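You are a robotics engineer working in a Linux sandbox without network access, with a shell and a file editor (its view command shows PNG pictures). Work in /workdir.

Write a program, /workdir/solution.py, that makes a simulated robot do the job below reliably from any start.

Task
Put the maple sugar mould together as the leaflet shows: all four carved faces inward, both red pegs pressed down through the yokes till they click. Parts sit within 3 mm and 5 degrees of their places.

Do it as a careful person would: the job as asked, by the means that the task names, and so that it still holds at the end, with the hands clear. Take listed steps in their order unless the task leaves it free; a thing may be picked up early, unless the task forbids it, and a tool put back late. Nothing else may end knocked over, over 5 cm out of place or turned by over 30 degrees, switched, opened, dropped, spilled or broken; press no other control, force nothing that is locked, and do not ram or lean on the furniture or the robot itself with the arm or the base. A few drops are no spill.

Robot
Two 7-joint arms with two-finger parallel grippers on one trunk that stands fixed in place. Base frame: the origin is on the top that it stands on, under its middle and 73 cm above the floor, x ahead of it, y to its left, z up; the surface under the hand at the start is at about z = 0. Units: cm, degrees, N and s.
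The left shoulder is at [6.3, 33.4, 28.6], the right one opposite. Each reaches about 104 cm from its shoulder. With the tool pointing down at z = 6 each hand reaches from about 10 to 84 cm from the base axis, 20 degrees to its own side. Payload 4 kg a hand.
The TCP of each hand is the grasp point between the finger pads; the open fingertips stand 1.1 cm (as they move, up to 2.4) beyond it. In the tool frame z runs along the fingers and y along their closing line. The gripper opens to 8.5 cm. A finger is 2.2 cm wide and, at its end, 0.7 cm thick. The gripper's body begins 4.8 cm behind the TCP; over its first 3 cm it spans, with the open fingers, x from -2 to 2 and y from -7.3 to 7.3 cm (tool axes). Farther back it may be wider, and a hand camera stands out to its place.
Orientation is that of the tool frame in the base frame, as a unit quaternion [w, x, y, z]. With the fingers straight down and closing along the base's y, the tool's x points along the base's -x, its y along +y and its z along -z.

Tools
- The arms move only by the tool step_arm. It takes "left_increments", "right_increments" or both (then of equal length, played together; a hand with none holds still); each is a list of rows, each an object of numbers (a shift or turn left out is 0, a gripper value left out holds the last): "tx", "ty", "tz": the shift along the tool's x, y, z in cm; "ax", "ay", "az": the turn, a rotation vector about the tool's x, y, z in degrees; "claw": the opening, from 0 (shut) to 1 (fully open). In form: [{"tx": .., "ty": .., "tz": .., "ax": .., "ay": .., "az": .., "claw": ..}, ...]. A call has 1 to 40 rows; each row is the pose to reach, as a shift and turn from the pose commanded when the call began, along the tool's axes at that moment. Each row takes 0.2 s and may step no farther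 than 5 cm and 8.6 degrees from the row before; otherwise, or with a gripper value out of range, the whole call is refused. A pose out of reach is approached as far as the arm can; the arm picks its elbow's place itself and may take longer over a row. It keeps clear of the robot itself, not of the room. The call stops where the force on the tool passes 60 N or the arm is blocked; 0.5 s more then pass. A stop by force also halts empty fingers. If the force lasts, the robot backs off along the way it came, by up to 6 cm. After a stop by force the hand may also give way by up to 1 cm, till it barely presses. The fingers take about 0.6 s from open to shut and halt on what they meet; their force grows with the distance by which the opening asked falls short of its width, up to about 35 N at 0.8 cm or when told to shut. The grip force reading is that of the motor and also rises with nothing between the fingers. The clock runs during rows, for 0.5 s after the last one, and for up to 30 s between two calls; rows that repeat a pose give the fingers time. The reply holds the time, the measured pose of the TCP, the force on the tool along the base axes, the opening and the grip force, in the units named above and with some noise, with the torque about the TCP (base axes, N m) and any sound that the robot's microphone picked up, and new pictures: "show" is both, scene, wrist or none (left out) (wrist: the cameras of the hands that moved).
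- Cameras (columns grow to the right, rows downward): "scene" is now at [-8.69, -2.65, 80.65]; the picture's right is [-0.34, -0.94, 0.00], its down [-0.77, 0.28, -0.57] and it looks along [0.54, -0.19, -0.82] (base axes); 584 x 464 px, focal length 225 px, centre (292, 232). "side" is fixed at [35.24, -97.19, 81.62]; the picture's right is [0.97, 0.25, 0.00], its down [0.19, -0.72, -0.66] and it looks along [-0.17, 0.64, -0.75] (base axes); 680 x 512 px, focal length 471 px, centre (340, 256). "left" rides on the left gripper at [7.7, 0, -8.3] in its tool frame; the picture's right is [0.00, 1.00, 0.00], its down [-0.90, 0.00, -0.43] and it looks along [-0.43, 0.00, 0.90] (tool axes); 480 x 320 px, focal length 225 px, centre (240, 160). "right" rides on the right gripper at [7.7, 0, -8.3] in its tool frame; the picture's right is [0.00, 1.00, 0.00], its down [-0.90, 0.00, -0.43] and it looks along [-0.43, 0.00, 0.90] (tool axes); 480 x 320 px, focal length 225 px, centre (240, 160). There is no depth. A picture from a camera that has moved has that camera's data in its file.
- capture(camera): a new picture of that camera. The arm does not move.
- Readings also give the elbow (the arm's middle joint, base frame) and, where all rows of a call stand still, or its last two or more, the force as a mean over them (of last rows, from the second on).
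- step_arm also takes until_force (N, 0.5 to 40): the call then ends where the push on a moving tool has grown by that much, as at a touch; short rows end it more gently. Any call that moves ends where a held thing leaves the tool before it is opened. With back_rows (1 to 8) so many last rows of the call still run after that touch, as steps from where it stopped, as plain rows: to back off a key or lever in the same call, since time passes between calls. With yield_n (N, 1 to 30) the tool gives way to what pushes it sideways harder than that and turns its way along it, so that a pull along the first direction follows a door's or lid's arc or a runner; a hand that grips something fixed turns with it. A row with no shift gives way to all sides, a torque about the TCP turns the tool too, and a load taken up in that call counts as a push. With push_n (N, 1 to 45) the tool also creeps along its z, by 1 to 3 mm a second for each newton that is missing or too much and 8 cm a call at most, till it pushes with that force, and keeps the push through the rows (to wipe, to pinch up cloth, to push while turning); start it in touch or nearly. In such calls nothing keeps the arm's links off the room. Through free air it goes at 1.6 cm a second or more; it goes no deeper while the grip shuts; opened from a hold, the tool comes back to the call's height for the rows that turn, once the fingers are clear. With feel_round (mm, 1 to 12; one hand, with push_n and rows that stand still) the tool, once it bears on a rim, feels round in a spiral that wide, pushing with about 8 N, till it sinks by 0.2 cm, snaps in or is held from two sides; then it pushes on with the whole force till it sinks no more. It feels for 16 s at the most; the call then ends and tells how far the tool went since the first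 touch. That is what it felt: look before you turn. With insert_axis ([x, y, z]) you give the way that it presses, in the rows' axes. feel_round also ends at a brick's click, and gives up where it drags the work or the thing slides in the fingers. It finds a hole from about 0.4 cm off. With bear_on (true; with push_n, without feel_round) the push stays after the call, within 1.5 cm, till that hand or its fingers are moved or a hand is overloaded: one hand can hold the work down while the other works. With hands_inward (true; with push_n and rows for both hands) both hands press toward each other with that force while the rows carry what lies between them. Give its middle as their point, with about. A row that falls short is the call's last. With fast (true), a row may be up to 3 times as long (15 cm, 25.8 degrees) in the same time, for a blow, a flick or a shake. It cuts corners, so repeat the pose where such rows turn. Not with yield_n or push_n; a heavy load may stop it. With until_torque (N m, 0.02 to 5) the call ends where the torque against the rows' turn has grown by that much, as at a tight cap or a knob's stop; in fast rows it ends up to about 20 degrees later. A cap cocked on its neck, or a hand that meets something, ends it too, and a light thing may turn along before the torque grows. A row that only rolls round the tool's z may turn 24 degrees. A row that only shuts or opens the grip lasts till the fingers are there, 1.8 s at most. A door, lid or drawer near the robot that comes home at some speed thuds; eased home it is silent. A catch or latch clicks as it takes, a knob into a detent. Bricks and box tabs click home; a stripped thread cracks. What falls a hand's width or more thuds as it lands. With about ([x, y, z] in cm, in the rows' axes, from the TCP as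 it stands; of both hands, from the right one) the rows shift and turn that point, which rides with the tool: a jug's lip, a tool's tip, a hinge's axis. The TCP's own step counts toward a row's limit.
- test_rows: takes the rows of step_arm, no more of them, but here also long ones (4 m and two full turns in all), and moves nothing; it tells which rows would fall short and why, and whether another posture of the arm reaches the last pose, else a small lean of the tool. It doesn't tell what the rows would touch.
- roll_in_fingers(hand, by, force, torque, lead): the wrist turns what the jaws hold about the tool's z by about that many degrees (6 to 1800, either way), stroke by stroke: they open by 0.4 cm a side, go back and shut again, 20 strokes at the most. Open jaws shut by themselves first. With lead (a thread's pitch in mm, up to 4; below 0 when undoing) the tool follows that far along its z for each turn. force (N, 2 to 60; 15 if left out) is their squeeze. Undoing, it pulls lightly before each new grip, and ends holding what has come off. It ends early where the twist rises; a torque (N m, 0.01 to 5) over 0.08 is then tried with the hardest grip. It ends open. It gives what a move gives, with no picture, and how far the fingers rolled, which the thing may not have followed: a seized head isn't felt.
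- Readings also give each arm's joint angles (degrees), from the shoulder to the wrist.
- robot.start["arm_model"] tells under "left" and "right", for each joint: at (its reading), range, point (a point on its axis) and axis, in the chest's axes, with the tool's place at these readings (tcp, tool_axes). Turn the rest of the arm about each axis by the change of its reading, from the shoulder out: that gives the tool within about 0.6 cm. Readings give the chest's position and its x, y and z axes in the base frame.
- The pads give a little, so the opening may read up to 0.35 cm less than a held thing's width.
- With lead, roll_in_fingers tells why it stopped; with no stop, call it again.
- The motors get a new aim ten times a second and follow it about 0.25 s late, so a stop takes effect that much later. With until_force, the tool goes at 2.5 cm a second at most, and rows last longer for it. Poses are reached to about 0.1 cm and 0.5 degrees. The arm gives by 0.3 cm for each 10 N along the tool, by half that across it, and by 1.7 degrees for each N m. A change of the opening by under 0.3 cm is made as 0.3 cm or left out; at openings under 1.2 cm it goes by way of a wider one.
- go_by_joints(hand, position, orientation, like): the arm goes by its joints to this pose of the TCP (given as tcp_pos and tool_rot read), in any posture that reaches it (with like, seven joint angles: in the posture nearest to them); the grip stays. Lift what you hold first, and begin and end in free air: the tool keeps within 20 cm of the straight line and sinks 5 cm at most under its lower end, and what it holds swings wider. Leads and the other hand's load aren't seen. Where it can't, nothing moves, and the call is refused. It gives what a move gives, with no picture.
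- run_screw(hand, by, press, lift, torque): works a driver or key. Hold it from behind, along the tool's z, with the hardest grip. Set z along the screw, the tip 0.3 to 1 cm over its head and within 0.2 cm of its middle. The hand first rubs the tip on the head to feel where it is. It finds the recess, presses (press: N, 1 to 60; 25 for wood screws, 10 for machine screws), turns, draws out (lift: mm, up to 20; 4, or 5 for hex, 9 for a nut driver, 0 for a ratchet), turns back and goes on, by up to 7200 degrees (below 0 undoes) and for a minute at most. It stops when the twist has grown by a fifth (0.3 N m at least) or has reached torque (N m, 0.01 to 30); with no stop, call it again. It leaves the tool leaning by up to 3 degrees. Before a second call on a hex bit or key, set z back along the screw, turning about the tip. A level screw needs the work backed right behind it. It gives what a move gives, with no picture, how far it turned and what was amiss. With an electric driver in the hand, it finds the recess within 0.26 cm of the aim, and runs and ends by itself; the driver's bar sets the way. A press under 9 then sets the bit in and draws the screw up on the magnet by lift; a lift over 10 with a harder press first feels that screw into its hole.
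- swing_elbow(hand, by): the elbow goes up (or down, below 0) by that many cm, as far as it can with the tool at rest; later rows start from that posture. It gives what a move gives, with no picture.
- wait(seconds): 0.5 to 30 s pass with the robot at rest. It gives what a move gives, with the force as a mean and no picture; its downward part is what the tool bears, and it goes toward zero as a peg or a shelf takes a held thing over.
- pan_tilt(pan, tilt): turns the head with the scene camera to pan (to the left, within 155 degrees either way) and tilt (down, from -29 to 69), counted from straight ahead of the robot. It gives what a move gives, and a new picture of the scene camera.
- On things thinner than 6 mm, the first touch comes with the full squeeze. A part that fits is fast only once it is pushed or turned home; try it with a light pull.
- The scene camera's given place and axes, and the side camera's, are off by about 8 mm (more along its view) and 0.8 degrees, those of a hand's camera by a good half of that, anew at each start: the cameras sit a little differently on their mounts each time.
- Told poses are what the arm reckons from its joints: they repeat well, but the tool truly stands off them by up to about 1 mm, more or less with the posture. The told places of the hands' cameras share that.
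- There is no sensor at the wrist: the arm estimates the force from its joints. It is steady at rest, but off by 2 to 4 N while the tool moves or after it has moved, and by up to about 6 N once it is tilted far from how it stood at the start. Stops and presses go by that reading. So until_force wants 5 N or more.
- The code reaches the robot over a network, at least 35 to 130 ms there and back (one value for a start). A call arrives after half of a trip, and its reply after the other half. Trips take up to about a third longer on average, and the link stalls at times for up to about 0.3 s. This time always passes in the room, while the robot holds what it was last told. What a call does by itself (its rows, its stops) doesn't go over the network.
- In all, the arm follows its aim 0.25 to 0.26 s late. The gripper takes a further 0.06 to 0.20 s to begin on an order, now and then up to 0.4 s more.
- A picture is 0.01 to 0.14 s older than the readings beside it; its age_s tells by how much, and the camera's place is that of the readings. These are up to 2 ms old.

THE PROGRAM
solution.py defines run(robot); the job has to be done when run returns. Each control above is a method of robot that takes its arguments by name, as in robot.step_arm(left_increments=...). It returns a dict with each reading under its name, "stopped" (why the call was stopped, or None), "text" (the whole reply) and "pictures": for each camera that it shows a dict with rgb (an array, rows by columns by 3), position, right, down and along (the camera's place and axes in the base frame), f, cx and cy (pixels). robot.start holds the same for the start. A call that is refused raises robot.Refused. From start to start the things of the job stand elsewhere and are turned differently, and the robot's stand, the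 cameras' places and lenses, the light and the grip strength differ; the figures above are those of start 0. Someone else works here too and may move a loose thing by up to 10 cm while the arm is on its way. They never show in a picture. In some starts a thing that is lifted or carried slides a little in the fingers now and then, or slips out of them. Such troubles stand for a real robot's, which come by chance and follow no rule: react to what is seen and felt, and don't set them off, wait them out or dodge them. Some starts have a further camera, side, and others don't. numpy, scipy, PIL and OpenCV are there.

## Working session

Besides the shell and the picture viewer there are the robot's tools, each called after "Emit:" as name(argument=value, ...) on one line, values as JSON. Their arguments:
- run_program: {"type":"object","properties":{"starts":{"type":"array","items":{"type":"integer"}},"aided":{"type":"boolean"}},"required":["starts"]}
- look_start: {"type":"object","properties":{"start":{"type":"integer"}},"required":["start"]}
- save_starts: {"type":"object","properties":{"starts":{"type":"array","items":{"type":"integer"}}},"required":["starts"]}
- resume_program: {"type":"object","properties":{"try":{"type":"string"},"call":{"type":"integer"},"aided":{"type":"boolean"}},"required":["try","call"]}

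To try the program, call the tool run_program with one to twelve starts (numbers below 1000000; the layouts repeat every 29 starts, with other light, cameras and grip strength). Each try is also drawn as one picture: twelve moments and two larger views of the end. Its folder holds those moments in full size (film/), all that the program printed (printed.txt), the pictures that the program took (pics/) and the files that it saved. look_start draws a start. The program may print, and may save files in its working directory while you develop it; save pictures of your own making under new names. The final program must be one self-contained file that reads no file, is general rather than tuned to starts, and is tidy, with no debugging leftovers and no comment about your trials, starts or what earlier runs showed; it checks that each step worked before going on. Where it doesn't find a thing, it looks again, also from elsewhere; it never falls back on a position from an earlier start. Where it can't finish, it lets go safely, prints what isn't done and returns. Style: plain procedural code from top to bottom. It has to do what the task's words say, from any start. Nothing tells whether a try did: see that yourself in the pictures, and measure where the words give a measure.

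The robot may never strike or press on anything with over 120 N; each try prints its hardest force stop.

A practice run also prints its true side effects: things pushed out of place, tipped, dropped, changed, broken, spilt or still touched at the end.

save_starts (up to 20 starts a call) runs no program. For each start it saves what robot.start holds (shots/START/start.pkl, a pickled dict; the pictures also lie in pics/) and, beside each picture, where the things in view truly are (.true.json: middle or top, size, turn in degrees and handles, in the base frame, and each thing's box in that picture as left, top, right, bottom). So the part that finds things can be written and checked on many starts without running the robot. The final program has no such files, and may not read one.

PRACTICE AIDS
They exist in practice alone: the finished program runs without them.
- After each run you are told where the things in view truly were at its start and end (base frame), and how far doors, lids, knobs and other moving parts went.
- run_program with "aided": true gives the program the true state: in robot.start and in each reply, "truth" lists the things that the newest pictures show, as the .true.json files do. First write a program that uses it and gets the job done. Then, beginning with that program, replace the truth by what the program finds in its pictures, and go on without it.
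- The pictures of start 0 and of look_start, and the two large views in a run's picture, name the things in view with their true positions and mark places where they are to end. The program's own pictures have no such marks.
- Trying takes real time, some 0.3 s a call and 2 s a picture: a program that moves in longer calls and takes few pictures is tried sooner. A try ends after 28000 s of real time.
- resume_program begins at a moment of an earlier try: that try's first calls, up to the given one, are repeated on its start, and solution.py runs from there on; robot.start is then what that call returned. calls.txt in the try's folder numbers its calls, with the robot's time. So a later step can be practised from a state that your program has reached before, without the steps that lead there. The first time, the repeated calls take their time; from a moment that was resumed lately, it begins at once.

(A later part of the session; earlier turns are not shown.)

```bash
cd /workdir; cat src/3_arm.py
```

```text
# ---------------------------------------------------------------- the arms' geometry

UPPER_ARM, FOREARM, WRIST_TO_TCP, COLUMN = 42.08, 31.44, 30.95, 4.9
FULL_OPENING = 8.5
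SWIVELS = np.arange(-70, 71, 10.0)
# About how far a degree of each joint moves the hand or its load.
LEVERS = np.array([1.0, 1.2, 0.7, 0.9, 0.5, 0.55, 0.2])


def read_arm_models(start):
    origin, axes = np.array(start["chest position"], float), np.array(start["chest axes"], float)
    STATE["arm"] = {}
    for hand in HANDS:
        model = start["arm_model"][hand]
        points = np.array(model["point"]) @ axes + origin
        ways = unit(np.array(model["axis"]) @ axes)
        STATE["arm"][hand] = {
            "at": np.array(model["at"]), "range": np.array(model["range"]), "points": points, "axes": ways,
            "crosses": np.cross(np.eye(3), ways[:, None]), "tcp": np.array(model["tcp"]) @ axes + origin,
            "tool": Rotation.from_matrix((np.array(model["tool_axes"]) @ axes).T).as_matrix(),
            "shoulder": np.r_[points[0, :2], points[1, 2]]}


def forward(hand, postures):
    """Tool poses, joint places and joint axes for rows of joint angles."""
    arm = STATE["arm"][hand]
    angles = np.radians(np.atleast_2d(postures) - arm["at"])[:, :, None, None]
    count = len(angles)
    turn, shift = np.tile(np.eye(3), (count, 1, 1)), np.zeros((count, 3))
    places, axes = np.empty((count, 7, 3)), np.empty((count, 7, 3))
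    turns = np.eye(3) + np.sin(angles) * arm["crosses"] + (1 - np.cos(angles)) * (arm["crosses"] @ arm["crosses"])
    for j in range(7):
        places[:, j] = turn @ arm["points"][j] + shift
        axes[:, j] = turn @ arm["axes"][j]
        turn = turn @ turns[:, j]
        shift = places[:, j] - turn @ arm["points"][j]
    tools = np.tile(np.eye(4), (count, 1, 1))
    tools[:, :3, :3], tools[:, :3, 3] = turn @ arm["tool"], turn @ arm["tcp"] + shift
    return tools, places, axes


def follow(hand, postures, tool, rounds=4):
    """Moves the joints as little as they can to reach a tool pose; also tells which postures got there."""
    postures = np.atleast_2d(postures)
    for _ in range(rounds):
        tools, places, axes = forward(hand, postures)
        turn = Rotation.from_matrix(tool[:3, :3] @ tools[:, :3, :3].transpose(0, 2, 1)).as_rotvec()
        miss = np.c_[tool[:3, 3] - tools[:, :3, 3], 20 * turn]
        lever = np.concatenate([np.cross(axes, tools[:, None, :3, 3] - places), 20 * axes], 2)
        change = lever @ np.linalg.solve(lever.transpose(0, 2, 1) @ lever + 0.05 * np.eye(6), miss[..., None])
        postures = postures + np.degrees(change[..., 0])
    return postures, np.linalg.norm(miss, axis=1) < 0.1


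def joint_room(hand, postures):
    """Degrees left to each joint's nearer end."""
    ends = STATE["arm"][hand]["range"]
    return np.minimum(postures - ends[:, 0], ends[:, 1] - postures)


def within_range(hand, postures):
    return (joint_room(hand, postures) > [8, 8, 8, 3.5, 8, 4, 8]).all(axis=-1)


def postures_for(hand, tool):
    """Joint angles that reach a tool pose, for a fan of elbow places."""
    mirror = np.diag([1.0, 1.0 if hand == "left" else -1.0, 1.0])
    wrist = mirror @ (tool[:3, 3] - WRIST_TO_TCP * tool[:3, 2] - STATE["arm"][hand]["shoulder"])
    reach = np.linalg.norm(wrist)
    if not 24 < reach < UPPER_ARM + FOREARM - 1:
        return np.zeros((0, 7))
    line = wrist / reach
    along = (UPPER_ARM ** 2 - FOREARM ** 2 + reach ** 2) / (2 * reach)
    up = unit(np.array([0, 0, 1.0]) - line * line[2])
    swivel = np.radians(SWIVELS)[:, None]
    elbow = along * line + np.sqrt(UPPER_ARM ** 2 - along ** 2) * (
        np.cos(swivel) * up + np.sin(swivel) * np.cross(line, up))
    q1, q2 = np.arctan2(elbow[:, 1], elbow[:, 0]), np.arccos(elbow[:, 2] / UPPER_ARM)
    q1, q2 = np.r_[q1, q1 + np.pi], np.r_[q2, -q2]
    upper = Rotation.from_euler("ZY", np.c_[q1, q2])
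    fore = upper.inv().apply(np.tile(unit(wrist - elbow), (2, 1)))
    q3, q4 = np.arctan2(fore[:, 1], fore[:, 0]), np.arccos(fore[:, 2])
    rest = (upper * Rotation.from_euler("ZY", np.c_[q3, q4])).inv().as_matrix() \
        @ mirror @ tool[:3, :3] @ mirror @ np.diag([-1.0, -1.0, 1.0])
    q5, q6 = np.arctan2(rest[:, 1, 2], rest[:, 0, 2]), np.arccos(np.clip(rest[:, 2, 2], -1, 1))
    q7 = np.arctan2(rest[:, 2, 1], -rest[:, 2, 0])
    postures, reached = follow(hand, np.degrees(np.c_[-q1, q2, q3, q4, q5, q6, q7]), tool)
    postures = (postures + 180) % 360 - 180
    return postures[reached & within_range(hand, postures)]


def strain(hand, postures):
    """A cost that grows as a posture twists, stretches or nears the joints' ends."""
    near = np.maximum(0, [25, 20, 25, 9, 25, 14, 25] - joint_room(hand, postures))
    return (near ** 2 @ [0.2, 0.2, 0.2, 2, 0.2, 0.6, 0.2] + 0.3 * np.abs(postures[:, 2]) + 0.2 * np.abs(postures[:, 4])
            + np.maximum(0, np.abs(postures[:, 0]) - 100) + np.maximum(0, 40 - postures[:, 3])
            + np.maximum(0, 25 - postures[:, 5]))


def fingertip(opening):
    """How far the fingertips stand beyond the TCP."""
    return np.sqrt(5.7 ** 2 - (opening / 2 - 0.6) ** 2) - 3.3


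def hand_balls(opening):
    """The gripper and wrist as balls (x, y, z, radius) in the tool frame."""
    half, tip = opening / 2, fingertip(opening)
    finger = [grid((-1.1, 0, 1.1), (half, half + 0.7), [tip], [0]),
              grid((-1.1, 0, 1.1), (half, half + 1.3), tip - np.array([0.7, 1.6, 2.6, 3.6]), [0])]
    knuckle = [np.interp(opening, (0, 3.4, 8.5), way) for way in ((4.8, 5.6, 6.1), (-6.0, -6.8, -8.3))]
    for y, z in np.linspace((half + 1.8, tip - 4.9), knuckle, 4):
        finger.append(grid((-0.7, 0.7), [y], [z], [1.3]))
    finger = np.concatenate(finger)
    return np.concatenate([
        finger, finger * [1, -1, 1, 1], grid([0], (-2.2, 0, 2.2), (-6.8, -8.5), [2.1]),
        grid([0], [0], (-12, -15, -18, -21, -24), [4.0]), grid([0], [0], (-28, -31), [5.2]),
        grid([-4.0], [0], (-9.5, -11), [2.1]), [[8.3, 0, -9.7, 2.4], [5.5, 0, -11.3, 1.2]],
        grid([6.5], (-2.7, 0, 2.7), [-14.8], [2.1])])


def arm_balls(places):
    """Centres of balls along the upper arm and the forearm."""
    share = np.linspace(0, 1, 8)[1:, None]
    return np.concatenate([places[:, None, a] + share * (places[:, None, b] - places[:, None, a])
                           for a, b in ((1, 3), (3, 5))], 1)


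# ---------------------------------------------------------------- keeping clear

def rod(first, second, radius):
    """An obstacle is a pose, half sizes and a radius that rounds it about its z."""
    first, second = np.array(first, float), np.array(second, float)
    frame = pose((first + second) / 2)
    frame[:3, :3] = Rotation.align_vectors([second - first], [[0, 0, 1]])[0].as_matrix()
    return frame, np.array([0, 0, np.linalg.norm(second - first) / 2]), radius


def fixed_robot():
    """The mast with its foot, bracket and head, and the arms' columns."""
    found = [rod((0, 0, 0), (0, 0, 8), 5.0), (pose((-2.2, 0, 9)), np.array([7.0, 0.3, 2.0]), 2.8),
             rod((0, 0, 10), (-16, 0, 75), 2.2), rod((-13, 0, 68), (-13, 0, 92), 9.0)]
    for hand in HANDS:
        x, y, z = STATE["arm"][hand]["shoulder"]
        found += [rod((x, y, 0), (x, y, z - 8), COLUMN), rod((x, y, z - 8), (x, y, z + 5), 6.3)]
    return found


def other_hand(hand):
    return HANDS[hand == "left"]


def robot_obstacles(hand, posture=None):
    """What of the robot this hand must keep clear of, with the other arm as it is now or in a given posture."""
    other = other_hand(hand)
    tools, places, _ = forward(other, joints(other) if posture is None else posture)
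    elbow, wrist = places[0, 3], places[0, 5]
    found = fixed_robot() + [rod(places[0, 1], elbow + 5 * unit(elbow - places[0, 1]), 6.5),
                             rod(elbow, wrist + 5 * unit(wrist - elbow), 6.5),
                             rod(*apply(tools[0], [(0, 0, -36), (0, 0, -17)]), 6.5),
                             rod(*apply(tools[0], [(2, 0, -17), (2, 0, 2.5)]), 9.5)]
    return [(frame, half + [0, 0, 0.5], radius + 0.5) for frame, half, radius in found]


def thing_obstacles(skip=()):
    found = []
    for thing in STATE["things"]:
        if not thing["hand"] and not any(thing is other for other in skip):
            found += [(thing["pose"] @ frame, half, radius) for frame, half, radius in SHAPES[thing["kind"]]["bulk"]]
    return found


def distance_to(obstacles, points):
    nearest = np.full(points.shape[:-1], 99.0)
    for frame, half, radius in obstacles:
        out = np.abs((points - frame[:3, 3]) @ frame[:3, :3]) - half
        flat = np.hypot(np.maximum(out[..., 0], 0), np.maximum(out[..., 1], 0)) \
            + np.minimum(np.maximum(out[..., 0], out[..., 1]), 0) - radius
        nearest = np.minimum(nearest, np.hypot(np.maximum(flat, 0), np.maximum(out[..., 2], 0))
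                             + np.minimum(np.maximum(flat, out[..., 2]), 0))
    return nearest


def tool_clearance(tools, balls, obstacles):
    """The least distance from balls that ride on the tool to the obstacles, for each tool pose."""
    tools = np.reshape(tools, (-1, 4, 4))
    points = balls[:, :3] @ tools[:, :3, :3].transpose(0, 2, 1) + tools[:, None, :3, 3]
    return (distance_to(obstacles, points) - balls[:, 3]).min(axis=1)


def surroundings():
    """The table, and the bounds that keep the arms off the walls ahead and to the left."""
    slab = np.array([200.0, 200.0, 50.0])
    return [(pose((0, 0, -50)), slab, 0), (pose((258, 0, 50)), slab, 0), (pose((0, 268, 50)), slab, 0)]


def all_obstacles(hand):
    return robot_obstacles(hand) + thing_obstacles() + surroundings()


def arm_clearance(hand, postures, balls, obstacles):
    """The least distance of the arm's links from the obstacles, and of the hand from its own upper arm."""
    tools, places, _ = forward(hand, postures)
    centres = arm_balls(places)
    links = (distance_to(obstacles, centres[:, 2:]) - 5.2).min(axis=1)
    low = balls[balls[:, 2] > -22]
    points = low[:, :3] @ tools[:, :3, :3].transpose(0, 2, 1) + tools[:, None, :3, 3]
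    way = (places[:, 3] - places[:, 1])[:, None]
    points = points - places[:, None, 1]
    share = np.clip((points * way).sum(axis=2, keepdims=True) / UPPER_ARM ** 2, 0, 1)
    own = (np.linalg.norm(points - share * way, axis=2) - low[:, 3] - 5.5).min(axis=1)
    return np.minimum(links, own)


def carried_balls(hand, opening=None):
    """The hand as it is now, with what it holds."""
    balls = hand_balls(width(hand) if opening is None else opening)
    for thing in STATE["things"]:
        if thing["hand"] == hand:
            balls = np.r_[balls, load_balls(thing["kind"], thing["held"])]
    return balls


def load_balls(kind, held):
    skin = apply(held, SHAPES[kind]["skin"])
    return np.c_[skin, np.zeros(len(skin))]


def clearance(hand, postures, balls, obstacles):
    return np.minimum(tool_clearance(forward(hand, postures)[0], balls, obstacles),
                      arm_clearance(hand, postures, balls, obstacles))


# ---------------------------------------------------------------- moving

def call(control, **arguments):
    """Runs one of the robot's controls and keeps its readings."""
    reply = getattr(STATE["robot"], control)(**arguments)
    if "left_tcp_pos" in reply:
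        STATE["reading"] = reply
    return reply


def joints(hand):
    return np.array(STATE["reading"][hand + "_joint angles"], float)


def width(hand):
    return STATE["reading"][hand + "_width"]


def tool_pose(hand):
    frame = pose(STATE["reading"][hand + "_tcp_pos"])
    frame[:3, :3] = Rotation.from_quat(np.roll(STATE["reading"][hand + "_tool_rot"], -1)).as_matrix()
    return frame


def rows_through(hand, targets, stride=3.0, turn=6.0):
    """Rows that lead in straight lines through tool poses."""
    rows, origin = [], inverse(tool_pose(hand))
    last = np.eye(4)
    for target in targets:
        target = origin @ target
        change = twist(inverse(last) @ target)
        count = int(np.ceil(max(np.linalg.norm(change[:3]) / stride, np.linalg.norm(change[3:]) / turn, 1)))
        for share in np.arange(1, count + 1) / count:
            numbers = twist(last @ pose(change[:3] * share, change[3:] * share))
            rows.append(dict(zip(("tx", "ty", "tz", "ax", "ay", "az"), map(float, numbers))))
        last = target
    return rows


def step(hand, rows, **options):
    return call("step_arm", **{hand + "_increments": rows}, **options)


def move(hand, *targets, stride=3.0, turn=6.0, **options):
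    """Moves the tool in straight lines; tells whether it went all the way without a stop."""
    rows = rows_through(hand, targets, stride, turn)
    if len(rows) > 40:
        return move(hand, *targets, stride=min(stride * 1.3, 4.9), turn=min(turn * 1.3, 8.5), **options)
    reply = step(hand, rows, **options)
    return not reply["stopped"] and "out of reach" not in reply["text"]


def set_opening(hand, opening):
    step(hand, [{"claw": float(np.clip(opening / FULL_OPENING, 0, 1))}] * 2)


def joint_line(first, second):
    return np.linspace(first, second, int(np.abs(second - first) @ LEVERS / 2.5) + 2)


def route(hand, goal):
    """Postures that lead to the goal along straight lines of the joints; empty if there is no way.

    Two trees of such lines grow from the start and from the goal till they meet.
    """
    balls, obstacles, ends = carried_balls(hand), all_obstacles(hand), np.array([joints(hand), goal])
    room = clearance(hand, ends, balls, obstacles)

    def advance(first, second):
        line = joint_line(first, second)
        needed = np.minimum(2.5, (room - 0.3 + 0.05 * np.abs(line[:, None] - ends).max(axis=2)).min(axis=1))
        blocked = np.flatnonzero(clearance(hand, line, balls, obstacles) < needed)
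        return (line[max(blocked[0] - 2, 0)], False) if len(blocked) else (second, True)

    if advance(*ends)[1]:
        return [goal]
    random = STATE["random"]
    aims = ends[0] + np.clip(random.normal(0.6, 0.7, (2500, 1)), 0, 1) * (goal - ends[0])
    aims += random.normal(size=(2500, 7)) * [30, 20, 20, 25, 20, 25, 40] * random.uniform(0.2, 1.2, (2500, 1))
    aims = aims[within_range(hand, aims) & (forward(hand, aims)[0][:, 2, 2] < -0.3)]
    trees = [[[end]] for end in ends]
    for number, aim in enumerate(aims[clearance(hand, aims, balls, obstacles) > 4][:500]):
        for tree in trees[::(-1) ** number]:
            branch = min(tree, key=lambda branch: np.linalg.norm(branch[-1] - aim))
            aim, arrived = advance(branch[-1], aim)
            tree.append(branch + [aim])
        if arrived:
            stops, kept = trees[0][-1] + trees[1][-1][-2::-1], [0]
            while kept[-1] < len(stops) - 1:
                kept.append(next(k for k in range(len(stops) - 1, 0, -1)
                                 if k == kept[-1] + 1 or advance(stops[kept[-1]], stops[k])[1]))
            return [stops[k] for k in kept[1:]]
    return []


def legs(hand, first, second):
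    """Cuts up a line of the joints till no piece bulges or sags so far that the robot would seek a way of its own."""
    path = forward(hand, joint_line(first, second))[0][:, :3, 3]
    off = path - np.linspace(path[0], path[-1], len(path))
    if np.linalg.norm(off, axis=1).max() < 11 and off[:, 2].min() > -3:
        return [second]
    return legs(hand, first, (first + second) / 2) + legs(hand, (first + second) / 2, second)


def go_by_joints(hand, posture, splits=2):
    """One straight line of the joints; if the robot refuses it, it is tried in halves."""
    tool = forward(hand, posture)[0][0]
    try:
        return not call("go_by_joints", hand=hand, position=tool[:3, 3].tolist(), like=posture.tolist(),
                        orientation=np.roll(Rotation.from_matrix(tool[:3, :3]).as_quat(), 1).tolist())["stopped"]
    except STATE["robot"].Refused:
        if not splits:
            return None
    return go_by_joints(hand, (joints(hand) + posture) / 2, splits - 1) and go_by_joints(hand, posture, splits - 1)


def travel(hand, goal):
    """Takes the arm to a posture. Gives True if it got there, False if it was stopped, None if there is no way."""
    arrived, stops = None, [joints(hand)] + route(hand, goal)
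    for stop in [leg for pair in itertools.pairwise(stops) for leg in legs(hand, *pair)]:
        arrived = go_by_joints(hand, stop)
        if not arrived:
            break
    return arrived


def ranked_postures(hand, tool, margin=2.0):
    """Clear postures for a tool pose, the easiest first."""
    postures = postures_for(hand, tool)
    if len(postures):
        postures = postures[clearance(hand, postures, carried_balls(hand), all_obstacles(hand)) > margin]
    return postures[np.argsort(strain(hand, postures) + 0.08 * np.abs(postures - joints(hand)).sum(axis=1))]


def go_to(hand, tool):
    return any(travel(hand, posture) for posture in ranked_postures(hand, tool)[:3])
```

```bash
cd /workdir; cat src/4_vision.py
```

```text
# ---------------------------------------------------------------- pictures

def camera_pose(picture):
    frame = pose(picture["position"])
    frame[:3, :3] = Rotation.from_matrix(np.c_[picture["right"], picture["down"], picture["along"]]).as_matrix()
    return frame


def eye(view):
    """The pose of a view's camera, with the corrections that the fits have found."""
    return view["told"] @ view["jitter"] @ STATE["askew"][view["hand"]]


def view_tool(view):
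    return view["told"] @ view["jitter"] @ inverse(STATE["mount"][view["hand"]])


def project(view, points):
    """The pixels and the depths of points."""
    local = apply(inverse(eye(view)), points)
    depth = local[..., 2]
    return local[..., :2] / np.maximum(depth, 0.5)[..., None] * view["f"] + view["centre"], depth


def read_at(image, pixels):
    height, length = image.shape[:2]
    return image[np.clip(np.rint(pixels[..., 1]), 0, height - 1).astype(int),
                 np.clip(np.rint(pixels[..., 0]), 0, length - 1).astype(int)]


def robot_cover(view):
    """For each pixel, the depth from which the robot or the picture's border hides things."""
    height, length = view["image"].shape[:2]
    balls = []
    for hand in HANDS:
        tools, places, _ = forward(hand, joints(hand))
        balls += [np.r_[centre, 6.0] for centre in arm_balls(places)[0, :-2 if hand == view["hand"] else None]]
        if hand != view["hand"]:
            own = hand_balls(width(hand))
            balls += list(np.c_[apply(tools[0], own[:, :3]), own[:, 3] + 0.5])
    for frame, half, radius in fixed_robot():
        spread = grid(*(np.linspace(-reach, reach, int(reach / 1.5) + 1) for reach in half))
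        balls += [np.r_[centre, radius + 0.5] for centre in apply(frame, spread)]
    balls = np.array(balls)
    centres = apply(inverse(eye(view)), balls[:, :3])
    rays = (grid(np.arange(1.5, height, 4), np.arange(1.5, length, 4))[:, ::-1] - view["centre"]) / view["f"]
    rays = unit(np.c_[rays, np.ones(len(rays))])
    far = rays @ centres.T
    hits = (far > 0) & ((centres ** 2).sum(axis=1) - far ** 2 < balls[:, 3] ** 2)
    cover = np.where(hits, far * rays[:, 2:], 999).min(axis=1).astype(np.float32).reshape(-1, length // 4)
    cover = cv2.resize(cover, (length, height), interpolation=cv2.INTER_NEAREST)
    half, tip = view["opening"] / 2, fingertip(view["opening"])
    knuckle = np.interp(view["opening"], (0, 3.4, 8.5), (4.8, 5.6, 6.1))
    pad = np.r_[grid((-1.1, 1.1), (half, half + 0.8), [tip]),
                grid((-1.1, 1.1), (half, half + 1.5), (tip - 0.6, tip - 4))]
    link = np.r_[grid((-1.4, 1.4), (half + 0.4, half + 2.6), [tip - 4]), grid((-2, 2), (0, knuckle + 2), [-6.5])]
    for part in (pad, link):
        for mirror in (1, -1):
            pixels = project(view, apply(view_tool(view), part * [1, mirror, 1]))[0]
            cv2.fillConvexPoly(cover, cv2.convexHull(np.rint(pixels).astype(np.int32)), 0)
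    cover[[0, -1]], cover[:, [0, -1]] = 0, 0
    return cv2.erode(cover, np.ones((9, 9)))


def doubled_slopes(image):
    """The edges' strength and direction at each pixel, as a complex number of twice the gradient's angle."""
    slope = cv2.Sobel(image, -1, 1, 0, scale=0.125) + 1j * cv2.Sobel(image, -1, 0, 1, scale=0.125)
    return (slope ** 2).sum(axis=2)


def edge_field(image):
    """The doubled slopes as two layers, scaled so that each distinct edge counts about alike."""
    doubled = doubled_slopes(image)
    doubled = doubled / (cv2.dilate(np.abs(doubled).astype(np.float32), np.ones((3, 3))) + 30)
    return np.dstack([doubled.real, doubled.imag]).astype(np.float32)


def colours_of(view):
    """How surely each pixel shows something more colourful than the grey table, and how surely something red."""
    smooth = cv2.GaussianBlur(view["image"], (0, 0), 0.8)
    hue = np.log(smooth + 8)
    hue -= hue.mean(axis=2, keepdims=True)
    pixels, depth = project(view, grid(np.arange(0, 45, 0.7), np.arange(-60, 45, 0.7), [0]))
    table = read_at(hue, pixels[read_at(view["cover"], pixels) > depth])
    table = table[np.argsort(np.linalg.norm(table, axis=1))[:len(table) * 2 // 3]]
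    grey = np.median(table, axis=0) if len(table) else 0
    tint = (np.linalg.norm(hue - grey, axis=2) - 0.04) / 0.07
    red = np.minimum(*(((smooth / np.exp(grey)) @ mix - 8) / 16 for mix in ([1, -3, 2], [1, -1, 0])))
    return np.clip(tint, 0, 1), np.clip(red, 0, 1)


def make_view(hand, picture):
    image = cv2.GaussianBlur(picture["rgb"].astype(np.float32), (0, 0), 0.5)
    view = {"hand": hand, "told": camera_pose(picture), "jitter": np.eye(4), "image": image, "f": picture["f"],
            "centre": np.array([picture["cx"], picture["cy"]]) - 0.5, "opening": width(hand)}
    view["cover"] = robot_cover(view)
    view["tint"], view["red"] = colours_of(view)
    return view


def look(hand):
    return make_view(hand, call("capture", camera=hand)["pictures"][hand])


def pose_in(view, thing):
    """Where a thing was when a picture was taken."""
    if not thing["hand"]:
        return thing["pose"]
    own = view if thing["hand"] == view["hand"] else view.get("partner")
    return (view_tool(own) if own else tool_pose(thing["hand"])) @ thing["held"]


def is_in_sight(view, points, things):
    """Tells which points neither the robot nor any of these things hides."""
    pixels, depth = project(view, points)
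    seen = (depth > 2) & (read_at(view["cover"], pixels) > depth)
    origin = eye(view)[:3, 3]
    for thing in things:
        if not seen.any():
            break
        form, back = SHAPES[thing["kind"]], inverse(pose_in(view, thing))
        local, start = apply(back, points), apply(back, origin)
        miss = np.linalg.norm(np.cross([0, 0, form["size"][2] / 2] - start, unit(local - start)), axis=1)
        near = seen & (miss < np.linalg.norm(form["size"]) / 2)
        seen[near] = ~is_hidden(local[near], start, form["solids"])
    return seen


def outline(view, kind, frame):
    """A shape's edge points, with the flanks of its round parts as this view has them."""
    form = SHAPES[kind]
    if not form["cones"]:
        return form["edges"]
    start, flanks = apply(inverse(frame), eye(view)[:3, 3]), []
    for low, high, low_radius, high_radius in form["cones"]:
        radius = low_radius + (high_radius - low_radius) * (start[2] - low) / (high - low)
        if radius < 0.95 * np.hypot(*start[:2]):
            for angle in np.arctan2(start[1], start[0]) + np.arccos(radius / np.hypot(*start[:2])) * np.array([1, -1]):
                out = np.array([np.cos(angle), np.sin(angle), 0])
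                flanks.append((out * low_radius + [0, 0, low], out * high_radius + [0, 0, high]))
    if not flanks:
        return form["edges"]
    points, ways, numbers = along_edges(flanks, form["size"][0] / 10)
    return [np.concatenate(pair) for pair in zip(form["edges"], (points, ways, -1 - numbers))]


def edge_normals(view, points, ways):
    """The pixels of edge points, and the edges' normals in the picture."""
    pixels = project(view, points)[0]
    across = unit(project(view, points + 0.01 * ways)[0] - pixels)[..., ::-1] * [-1, 1]
    return pixels, across


def clear_edges(view, thing):
    """A thing's edge points that the view shows with no other edge close beside them."""
    frame = pose_in(view, thing)
    points, ways, numbers = outline(view, thing["kind"], frame)
    others = [other for other in STATE["things"] if other is not thing and other["kind"] != "pitcher"]
    seen = is_in_sight(view, apply(frame, points), [thing] + others)
    points, ways, numbers = points[seen], ways[seen], numbers[seen]
    pixels, across = edge_normals(view, apply(frame, points), ways @ frame[:3, :3].T)
    first, second = cKDTree(pixels).query_pairs(5, output_type="ndarray").T
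    apart = np.abs(((pixels[first] - pixels[second]) * across[first]).sum(axis=1))
    crowded = (np.abs((across[first] * across[second]).sum(axis=1)) > 0.95) & (apart > 0.3) & (apart < 2.5)
    trust = np.ones(len(points))
    trust[np.r_[first[crowded], second[crowded]]] = 0.1
    return points, ways, trust


def measure_edges(view, pixels, across, reach):
    """How far the picture's edges lie from the expected ones, in pixels, and how distinct they are."""
    steps = np.arange(-reach - 1, reach + 1.01, 0.5)
    spots = pixels[:, None] + steps[:, None] * across[:, None]
    along = (across[:, ::-1] * [-1, 1])[:, None]
    profile = sum(cv2.remap(view["image"], (spots + shift * along).astype(np.float32), None, cv2.INTER_CUBIC)
                  for shift in (-1, 0, 1)) / 3
    slope = np.linalg.norm(profile[:, 2:] - profile[:, :-2], axis=2)
    peaks = (slope[:, 1:-1] >= slope[:, 2:]) & (slope[:, 1:-1] >= slope[:, :-2])
    merit = peaks * np.minimum(slope[:, 1:-1], 40) * np.exp(-(steps[2:-2] / reach) ** 2)
    best, rows = merit.argmax(axis=1), np.arange(len(pixels))
    before, peak, after = (slope[rows, best + k] for k in range(3))
    bend = np.minimum(before - 2 * peak + after, -1e-6)
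    offset = steps[best + 2] + np.clip(0.25 * (before - after) / bend, -0.5, 0.5)
    return offset, (merit.max(axis=1) > 0) * np.clip((peak - 5) / 20, 0, 1)


# ---------------------------------------------------------------- fitting shapes to pictures

# How far a thing may be off in shift and turn when a fit begins.
STANDING, NUDGED = (2, 2, 0.005, 0.02, 0.02, 15), (0.3, 0.3, 0.005, 0.02, 0.02, 2)
SETTLED = (0.06, 0.06, 0.005, 0.02, 0.02, 0.6)
SEATED, ANYHOW = (0.05, 0.05, 0.01, 0.1, 0.1, 0.25), (0.7, 0.7, 0.7, 7, 7, 7)
FIRM, WATCHED = (0.04, 0.04, 0.04, 0.1, 0.2, 0.2), (0.1, 0.04, 0.1, 0.1, 0.6, 0.2)
SLID = (1, 0.04, 1, 0.1, 10, 0.2)
JITTER = np.array([0.04, 0.04, 0.04, 0.05, 0.05, 0.05])
ASKEW = np.array([0.3, 0.3, 0.7, 0.4, 0.4, 0.4])


def fit(views, movers, reaches=(4, 3, 2, 1.5, 1.5), calibrate=False):
    """Moves things, and the cameras a little, till their edges lie on those of the pictures.

    movers holds pairs of a thing and how far it may be off in shift and turn: along the base's axes for a thing
    that stands, along the tool's for a held one. Each thing gets its "match", the share of its edges that were met,
    and the "count" of edge points in sight.
    """
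    keys = ["held" if thing["hand"] else "pose" for thing, _ in movers]
    starts = [thing[key] for (thing, _), key in zip(movers, keys)]
    pivots = [np.eye(4) if key == "held" else pose(start[:3, 3]) for start, key in zip(starts, keys)]
    spread = np.concatenate([np.tile(ASKEW * (1 if calibrate else 1e-4), 2), np.tile(JITTER, len(views))]
                            + [sigma for _, sigma in movers])
    values = np.concatenate([twist(STATE["askew"][hand]) for hand in HANDS] + [twist(view["jitter"]) for view in views]
                            + [np.zeros(6 * len(movers))])
    expected = np.r_[values[:12] * (not calibrate), np.zeros(len(values) - 12)]
    first_mover = 2 + len(views)
    for index, reach in enumerate(reaches):
        if index % 3 == 0:
            edges = [[clear_edges(view, thing) for thing, _ in movers] for view in views]
        matrix, pull = np.diag(spread ** -2.0), (expected - values) / spread ** 2
        tally = np.zeros((len(movers), 2))
        for (v, view), (m, (thing, _)) in itertools.product(enumerate(views), enumerate(movers)):
            points, ways, trust = edges[v][m]
            if len(points) < 8:
                continue
            frame, camera = pose_in(view, thing), eye(view)
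            points = apply(frame, points)
            pixels, across = edge_normals(view, points, ways @ frame[:3, :3].T)
            offset, strength = measure_edges(view, pixels, across, reach)
            weight = trust * strength / (1 + (4 * offset / reach) ** 2)
            tally[m] += (trust * np.minimum(2 * strength, 1))[np.abs(offset) < 0.8].sum(), trust.sum()
            local = apply(inverse(camera), points)
            slope = np.c_[across, -(across * local[:, :2]).sum(axis=1) / local[:, 2]] * view["f"] / local[:, 2:]
            by_camera = -np.c_[slope, np.radians(np.cross(local, slope))]
            pivot = inverse(camera) @ frame @ inverse(thing[keys[m]]) @ pivots[m]
            slope = slope @ pivot[:3, :3]
            by_thing = np.c_[slope, np.radians(np.cross(apply(inverse(pivot), local), slope))]
            jacobian = np.c_[by_camera, by_camera * (thing["hand"] != view["hand"]), by_thing]
            slots = (6 * np.array([HANDS.index(view["hand"]), 2 + v, first_mover + m])[:, None] + np.arange(6)).ravel()
            matrix[np.ix_(slots, slots)] += jacobian.T @ (jacobian * weight[:, None])
            pull[slots] += jacobian.T @ (weight * offset)
        values = values + np.linalg.solve(matrix, pull)
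        changes = [pose(row[:3], row[3:]) for row in values.reshape(-1, 6)]
        if calibrate:
            STATE["askew"] = dict(zip(HANDS, changes))
        for view, change in zip(views, changes[2:]):
            view["jitter"] = change
        for m, (thing, _) in enumerate(movers):
            thing[keys[m]] = pivots[m] @ changes[first_mover + m] @ inverse(pivots[m]) @ starts[m]
            thing["match"], thing["count"] = tally[m, 0] / (tally[m, 1] + 5), tally[m, 1]


# ---------------------------------------------------------------- finding things

CELL = 0.25
TABLE, BACK_ROW = (-10, 64, -80, 68), (26, 72, -72, 80)


def plane_evidence(views, height, area):
    """Edges and colour on a level plane, as the mean of the views that show each spot of an area."""
    x, y = np.meshgrid(np.arange(*area[:2], CELL), np.arange(*area[2:], CELL))
    spots = np.dstack([x, y, np.full(x.shape, height)]).astype(np.float32)
    total, count = np.zeros(spots.shape, np.float32), np.full(x.shape + (1,), 0.3 + len(views) / 20, np.float32)
    for view in views:
        pixels, depth = project(view, spots)
        seen = (read_at(view["cover"], pixels) > np.maximum(depth, 0))[..., None]
        smooth = cv2.GaussianBlur(view["image"], (0, 0), 0.4 * CELL * view["f"] / max(eye(view)[2, 3] - height, 8))
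        flat = cv2.remap(smooth, pixels.astype(np.float32), None, cv2.INTER_LINEAR)
        total += seen * np.dstack([edge_field(flat), read_at(view["tint"], pixels)])
        count += seen
    return total / count


def likely_poses(views, kind, area, blur=0.2, tipped=None):
    """Poses of an upright or tipped shape on the table at which its level edges meet those of the views, best first."""
    form, rest = SHAPES[kind], resting(kind, tipped) if tipped else np.eye(4)
    points, ways, _ = form["edges"]
    above = apply(inverse(rest), 15 * around(6) + [0, 0, 45])
    hidden = sum(is_hidden(points, origin, form["solids"]) for origin in above)
    points, ways = apply(rest, points), ways @ rest[:3, :3].T
    level = (np.abs(ways[:, 2]) < 0.1) & (hidden <= (3 if kind == "leaflet" else 1))
    points, ways = points[level], ways[level]
    reach = np.hypot(points[:, 0], points[:, 1]).max()
    yaws = np.arange(0, 360, np.degrees((0.2 + blur) / min(reach, 12)))
    if not tipped:
        yaws = [0] if form["cones"] else yaws[np.abs(yaws - 270) < (25 if kind == "leaflet" else 90)]
    heights = np.round(points[:, 2] * 2.5)
    layers = [heights == height for height in np.unique(heights) if (heights == height).mean() > 0.1]
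    planes = [cv2.GaussianBlur(plane_evidence(views, points[layer, 2].mean(), area), (0, 0), blur / CELL)
              for layer in layers]
    length, breadth = planes[0].shape[:2]
    size = [fft.next_fast_len(side + int(reach / CELL)) for side in (length, breadth)]
    spectra = [fft.fft2(plane[..., 0] + 1j * plane[..., 1], size) for plane in planes]
    best, best_yaw = -1.0, 0.0
    for yaw in yaws:
        turn, product = pose(turn=(0, 0, yaw)), 0
        for layer, spectrum in zip(layers, spectra):
            cells, template = np.rint(apply(turn, points[layer]) / CELL).astype(int), np.zeros(size, np.complex64)
            np.add.at(template, (cells[:, 1], cells[:, 0]), -(apply(turn, ways[layer]) @ [1, 1j, 0]) ** 2)
            product = product + spectrum * fft.fft2(template).conj()
        score = fft.ifft2(product).real[:length, :breadth] / len(points)
        best, best_yaw = np.maximum(best, score), np.where(score > best, yaw, best_yaw)
    if kind not in ("pitcher", "leaflet"):
        best += planes[-1][..., 2] * 0.03 / (0.1 + blur)
    rows, columns = np.nonzero(best >= cv2.dilate(best, np.ones((5, 5))))
    order = np.argsort(-best[rows, columns])[:200]
    return [pose((area[0] + CELL * column, area[2] + CELL * row, 0), (0, 0, best_yaw[row, column])) @ rest
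            for row, column in zip(rows[order], columns[order])]


def new_thing(kind, frame):
    """A thing stands at its pose, or is held by a hand; once it sits in the mould, it has a place."""
    return {"kind": kind, "pose": frame, "hand": None, "held": None, "match": 0.0, "count": 0, "place": None,
            "faced": kind not in CARVED, "clicked": False, "watched": False, "misses": 0}


def is_taken(kind, frame, things):
    """Tells whether a shape at this pose would stand in one of these things."""
    skin = apply(frame, SHAPES[kind]["skin"])
    return any(is_inside(apply(inverse(thing["pose"]), skin), SHAPES[thing["kind"]]["solids"], -0.15).mean() > 0.1
               for thing in things if not thing["hand"])


def best_of(things, wanted):
    """The best fits that leave room for each other."""
    found = []
    for thing in sorted(things, key=lambda thing: -thing["match"] * thing["count"] / (thing["count"] + 60)):
        if not is_taken(thing["kind"], thing["pose"], found):
            found.append(thing)
    return found[:wanted]


# Half turns about a part's middle that leave its outline nearly the same.
LOOKALIKES = {"side": [(0, 0, 180), (180, 0, 0), (0, 180, 0)], "end": [(180, 0, 0)], "yoke": [(180, 0, 0)]}


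def fitted(views, kind, frame, loose, reaches=(4, 3, 2, 1.5, 1.5)):
    """A new thing, fitted from a guess of its pose and from the poses that look like it."""
    middle = pose((0, 0, SHAPES[kind]["size"][2] / 2))
    turns = [(0, 0, 0)] + LOOKALIKES.get(kind, [])
    things = [new_thing(kind, frame @ middle @ pose(turn=turn) @ inverse(middle)) for turn in turns]
    for thing in things:
        fit([dict(view) for view in views], [(thing, loose)], reaches)
    return max(things, key=lambda thing: thing["match"])


def search(views, kind, area=TABLE, wanted=1, loose=STANDING, tipped=None):
    """Fits for further things of a kind that rest on an area of the table, the best first; the poor ones too."""
    tried = []
    for frame in likely_poses(views, kind, area, tipped=tipped):
        good = [thing for thing in tried if thing["match"] > 0.65]
        if len(good) >= wanted or len(tried) >= wanted + 4:
            break
        if not is_taken(kind, frame, STATE["things"] + good):
            tried.append(fitted(views, kind, frame, loose))
    return best_of(tried, wanted)


def area_round(frame, reach):
    return frame[0, 3] - reach, frame[0, 3] + reach, frame[1, 3] - reach, frame[1, 3] + reach


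def nearest_twin(frame, wanted):
    """Of a pose and the same turned end for end, the one that lies more like the wanted one."""
    return frame @ pose(turn=(0, 0, 180 * (frame[:3, 0] @ wanted[:3, 0] < 0)))


def find_base(views):
    """Finds the base in each picture by itself, and from that how the cameras sit on their mounts."""
    for frame in likely_poses(views, "base", TABLE, 0.6)[:3]:
        base, useful = new_thing("base", frame), []
        for view in views:
            if len(clear_edges(view, base)[0]) > 200:
                own, = search([view], "base", area_round(frame, 15), loose=(2, 2, 1, 0.5, 0.5, 15))
                change = frame @ inverse(nearest_twin(own["pose"], frame))
                if own["match"] > 0.6 and gap(frame, nearest_twin(own["pose"], frame))[0] < 3.5:
                    useful.append(dict(view, jitter=inverse(view["told"]) @ change @ view["told"]))
        if len(useful) >= 2:
            fit(useful, [(base, STANDING)], (3, 3, 3, 2, 2, 1.5), calibrate=True)
            if base["match"] > 0.6:
                return base
            STATE["askew"] = {hand: np.eye(4) for hand in HANDS}
    return None


FLIPS = Rotation.create_group("O").as_matrix()


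def crisp_edges(image):
    """Like edge_field, but without the soft borders of shadows."""
    doubled = doubled_slopes(image)
    size = np.sqrt(np.abs(doubled)).astype(np.float32)
    ridge = np.maximum(size - 1.2 * cv2.GaussianBlur(size, (0, 0), 2.5), 0)
    doubled = doubled / (size ** 2 + 1e-6) * ridge / (cv2.dilate(ridge, np.ones((3, 3))) + 2)
    return np.dstack([doubled.real, doubled.imag])


def strange_marks(view):
    """The edges in a view that the known things don't explain, and how surely each pixel shows the bare table."""
    hidden, drawn = np.zeros((2, *view["cover"].shape), np.uint8)
    for thing in STATE["things"]:
        frame = pose_in(view, thing)
        for part, half, radius in SHAPES[thing["kind"]]["bulk"]:
            pixels, depth = project(view, apply(frame @ part, grid(*[(-1, 1)] * 3) * (half + [radius, radius, 0])))
            if depth.max() > 10:
                cv2.fillConvexPoly(hidden, cv2.convexHull(np.rint(pixels[depth > 2]).astype(np.int32)), 1)
        for pixel in np.rint(project(view, apply(frame, clear_edges(view, thing)[0]))[0]).astype(int):
            cv2.circle(drawn, pixel, 2, 1, -1)
    bare = np.where(hidden, 0, 1 - view["tint"]) - 0.1
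    marks = np.dstack([crisp_edges(view["image"]) * (drawn == 0)[..., None], bare])
    return (marks * (view["cover"] > 998)[..., None]).astype(np.float32)


def pose_merits(views, maps, kind, turns, middles, supports):
    """How well a shape meets the strange marks of the views and rests on something, for many turns and places."""
    form = SHAPES[kind]
    points, ways, _ = (column[::len(column) // 40].astype(np.float32) for column in form["edges"])
    turns, middles = turns.transpose(0, 2, 1).astype(np.float32), middles[:, None].astype(np.float32)
    edges, ways = (points - np.float32([0, 0, form["size"][2] / 2])) @ turns + middles, ways @ turns
    inner = 0.85 * edges + 0.15 * middles
    merit = 0
    for view, marks in zip(views, maps):
        camera = eye(view).astype(np.float32)
        local, core = ((spots - camera[:3, 3]) @ camera[:3, :3] for spots in (edges, inner))
        flat, core = (spots[..., :2] / np.maximum(spots[..., 2:], 1) for spots in (local, core))
        along = ways @ camera[:3, :3]
        along = (along[..., :2] - flat * along[..., 2:]).view(np.complex64)[..., 0]
        seen, bare = (cv2.remap(marks, (spots * view["f"] + view["centre"]).astype(np.float32), None, cv2.INTER_LINEAR)
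                      for spots in (flat, core))
        along = along ** 2 / (np.abs(along) ** 2 + 0.02)
        merit = merit - (0.3 * bare[..., 2] + seen[..., 0] * along.real + seen[..., 1] * along.imag).mean(axis=1)
    room = distance_to(supports, edges)
    return merit / len(views) - np.maximum(-room - 0.7, 0).mean(axis=1) - 0.03 * np.maximum(room.min(axis=1) - 0.4, 0)


def search_tumbled(views, kind, point):
    """Fits for a part that lies anyhow near a point: many random poses climb, and the poorer ones drop out."""
    views = sorted((view for view in views if is_in_sight(view, point[None], [])[0]),
                   key=lambda view: np.linalg.norm(eye(view)[:3, 3] - point))[:12]
    marks, size = [strange_marks(view) for view in views], SHAPES[kind]["size"]
    supports = [each for each in thing_obstacles() if distance_to([each], point) < 25] + surroundings()[:1]
    spots = point * [1, 1, 0] + grid(np.arange(-17, 17, 0.7), np.arange(-17, 17, 0.7), np.arange(0.7, 13, 0.7))
    bare = sum(read_at(each[..., 2], project(view, spots)[0]) for view, each in zip(views, marks)) / max(len(views), 1)
    room = distance_to(supports, spots)
    weights = np.maximum(0.02 - bare, 0) * (room > 0.3) * np.exp(-room / 3)
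    if len(views) < 3 or not weights.any():
        return []
    random = STATE["random"]
    middles, turns = random.choice(spots, 12000, p=weights / weights.sum()), Rotation.random(12000, random).as_matrix()
    for blur, count in ((0.8, 4000), (0.6, 1500), (0.4, 600), (0.25, 250), (0.15, 100)):
        sigmas = [blur * view["f"] / np.linalg.norm(eye(view)[:3, 3] - point) for view in views]
        maps = [cv2.GaussianBlur(each, (0, 0), sigma) * np.float32([sigma, sigma, 1])
                for each, sigma in zip(marks, sigmas)]
        merits = pose_merits(views, maps, kind, turns, middles, supports)
        kept = np.argsort(-merits)[:count]
        turns, middles, merits = turns[kept], middles[kept], merits[kept]
        for _ in range(30):
            steps = random.normal(size=(count, 6)) * (random.random((count, 6)) < 0.5) * blur
            steps[:, :3] *= np.where(random.random((count, 1)) < 0.2, 1.5 / blur, 1)
            new_turns = turns @ Rotation.from_rotvec(steps[:, 3:] * 1.6 / size.max()).as_matrix()
            new_middles = middles + (turns @ steps[:, :3, None])[..., 0]
            flipped = random.random(count) < 0.2
            new_turns[flipped] = new_turns[flipped] @ random.choice(FLIPS, flipped.sum())
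            tried = pose_merits(views, maps, kind, new_turns, new_middles, supports)
            better = tried > merits
            turns[better], middles[better], merits[better] = new_turns[better], new_middles[better], tried[better]
    frames = []
    for index in np.argsort(-merits):
        frame = pose(middles[index], Rotation.from_matrix(turns[index]).as_rotvec(degrees=True))
        frame = frame @ pose((0, 0, -size[2] / 2))
        if all(farthest(kind, nearest_twin(frame, other), other) > 0.8 for other in frames):
            frames.append(frame)
    return [fitted(views, kind, frame, ANYHOW, (6, 5, 4, 3, 2, 1.5)) for frame in frames[:8]]


def red_heads(views):
    """Points at which many views show something small and red, the surest first."""
    spots = np.moveaxis(np.mgrid[TABLE[0]:TABLE[1]:0.6, TABLE[2]:TABLE[3]:0.6, 1:14:0.6], 0, 3).astype(np.float32)
    total, count = 0, 1.5
    for view in views:
        pixels, depth = project(view, spots)
        seen = read_at(view["cover"], pixels) > np.maximum(depth, 0)
        total, count = total + seen * read_at(view["red"], pixels), count + seen
    share = ndimage.gaussian_filter(total / count, 0.8)
    score = share - 3 * ndimage.uniform_filter(share, (11, 11, 1))
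    heads = []
    for cell in np.argwhere((score > 0.08) & (score == ndimage.maximum_filter(score, 5))):
        near = tuple(slice(max(0, index - 2), index + 3) for index in cell)
        middle = np.average(spots[near].reshape(-1, 3), axis=0, weights=share[near].ravel() ** 4)
        heads.append((score[tuple(cell)], middle))
    return [middle for _, middle in sorted(heads, key=lambda head: -head[0])]


def peg_pose(head, way):
    """The pose of a peg whose shaft points that way from the middle of its head; its y is level."""
    yaw, lean = np.degrees([np.arctan2(-way[1], -way[0]), np.arccos(np.clip(-way[2], -1, 1))])
    return pose(head, (0, 0, yaw)) @ pose(turn=(0, lean, 0)) @ pose((0, 0, -HEAD))


def fallen_peg(views, head):
    """The peg that has this head, going by where a thin stripe leads away from it."""
    ways = np.concatenate([around(72) * np.cos(rise) + [0, 0, np.sin(rise)] for rise in np.radians(range(-85, 90, 5))])
    ways = ways[head[2] + HEAD * ways[:, 2] > -0.3]
    points, ways = head + ways[:, None] * np.arange(2, 8.1, 1.0)[:, None], ways[:, None]
    score = 0
    for view in views:
        beside = 0.7 * unit(np.cross(ways, points - eye(view)[:3, 3]))
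        middle, left, right = (read_at(view["image"], project(view, points + k * beside)[0]) for k in (0, 1, -1))
        stripe = np.sqrt(np.clip(((middle - left) * (middle - right)).sum(axis=2), 0, 1600))
        pixels, depth = project(view, points)
        score = score + (stripe * read_at(view["tint"], pixels) * (read_at(view["cover"], pixels) > depth)).sum(axis=1)
    peg, = best_of([fitted(views, "peg", peg_pose(head, way), ANYHOW) for way in ways[np.argsort(-score)[:4], 0]], 1)
    peg["pose"] = peg_pose(apply(peg["pose"], (0, 0, HEAD)), -peg["pose"][:3, 2])
    return peg


CARVED = {"side": ([(-2.55, 3.4), (0, 3.4), (2.55, 3.4)], [(-3.8, 3.6), (-1.28, 3.6), (1.28, 3.6), (3.8, 3.6)]),
          "end": ([(-1, 4.1), (0, 3), (1, 4.1)], [(-2.5, 4.1), (-2, 2.2), (2, 2.2), (2.5, 4.1)])}


def carving_votes(views, thing):
    """Votes for the thing's -y face and its +y face: above 0 where dark carving shows, below where plain wood does."""
    dark, plain = CARVED[thing["kind"]]
    votes = []
    for sign in (-1, 1):
        face = np.insert(dark + plain, 1, sign * SHAPES[thing["kind"]]["size"][1] / 2, axis=1)
        total, weights = 0.0, 0.02
        for view in views:
            points = apply(pose_in(view, thing), face)
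            facing = sign * pose_in(view, thing)[:3, 1] @ unit(eye(view)[:3, 3] - points[1])
            if facing > 0.15 and is_in_sight(view, points, STATE["things"]).all():
                red = np.log(read_at(view["image"], project(view, points)[0])[:, 0] + 5)
                total += facing ** 2 * (red[3:].mean() - red[:3].mean() - 0.22)
                weights += facing ** 2
        votes.append(total / weights)
    return votes
```

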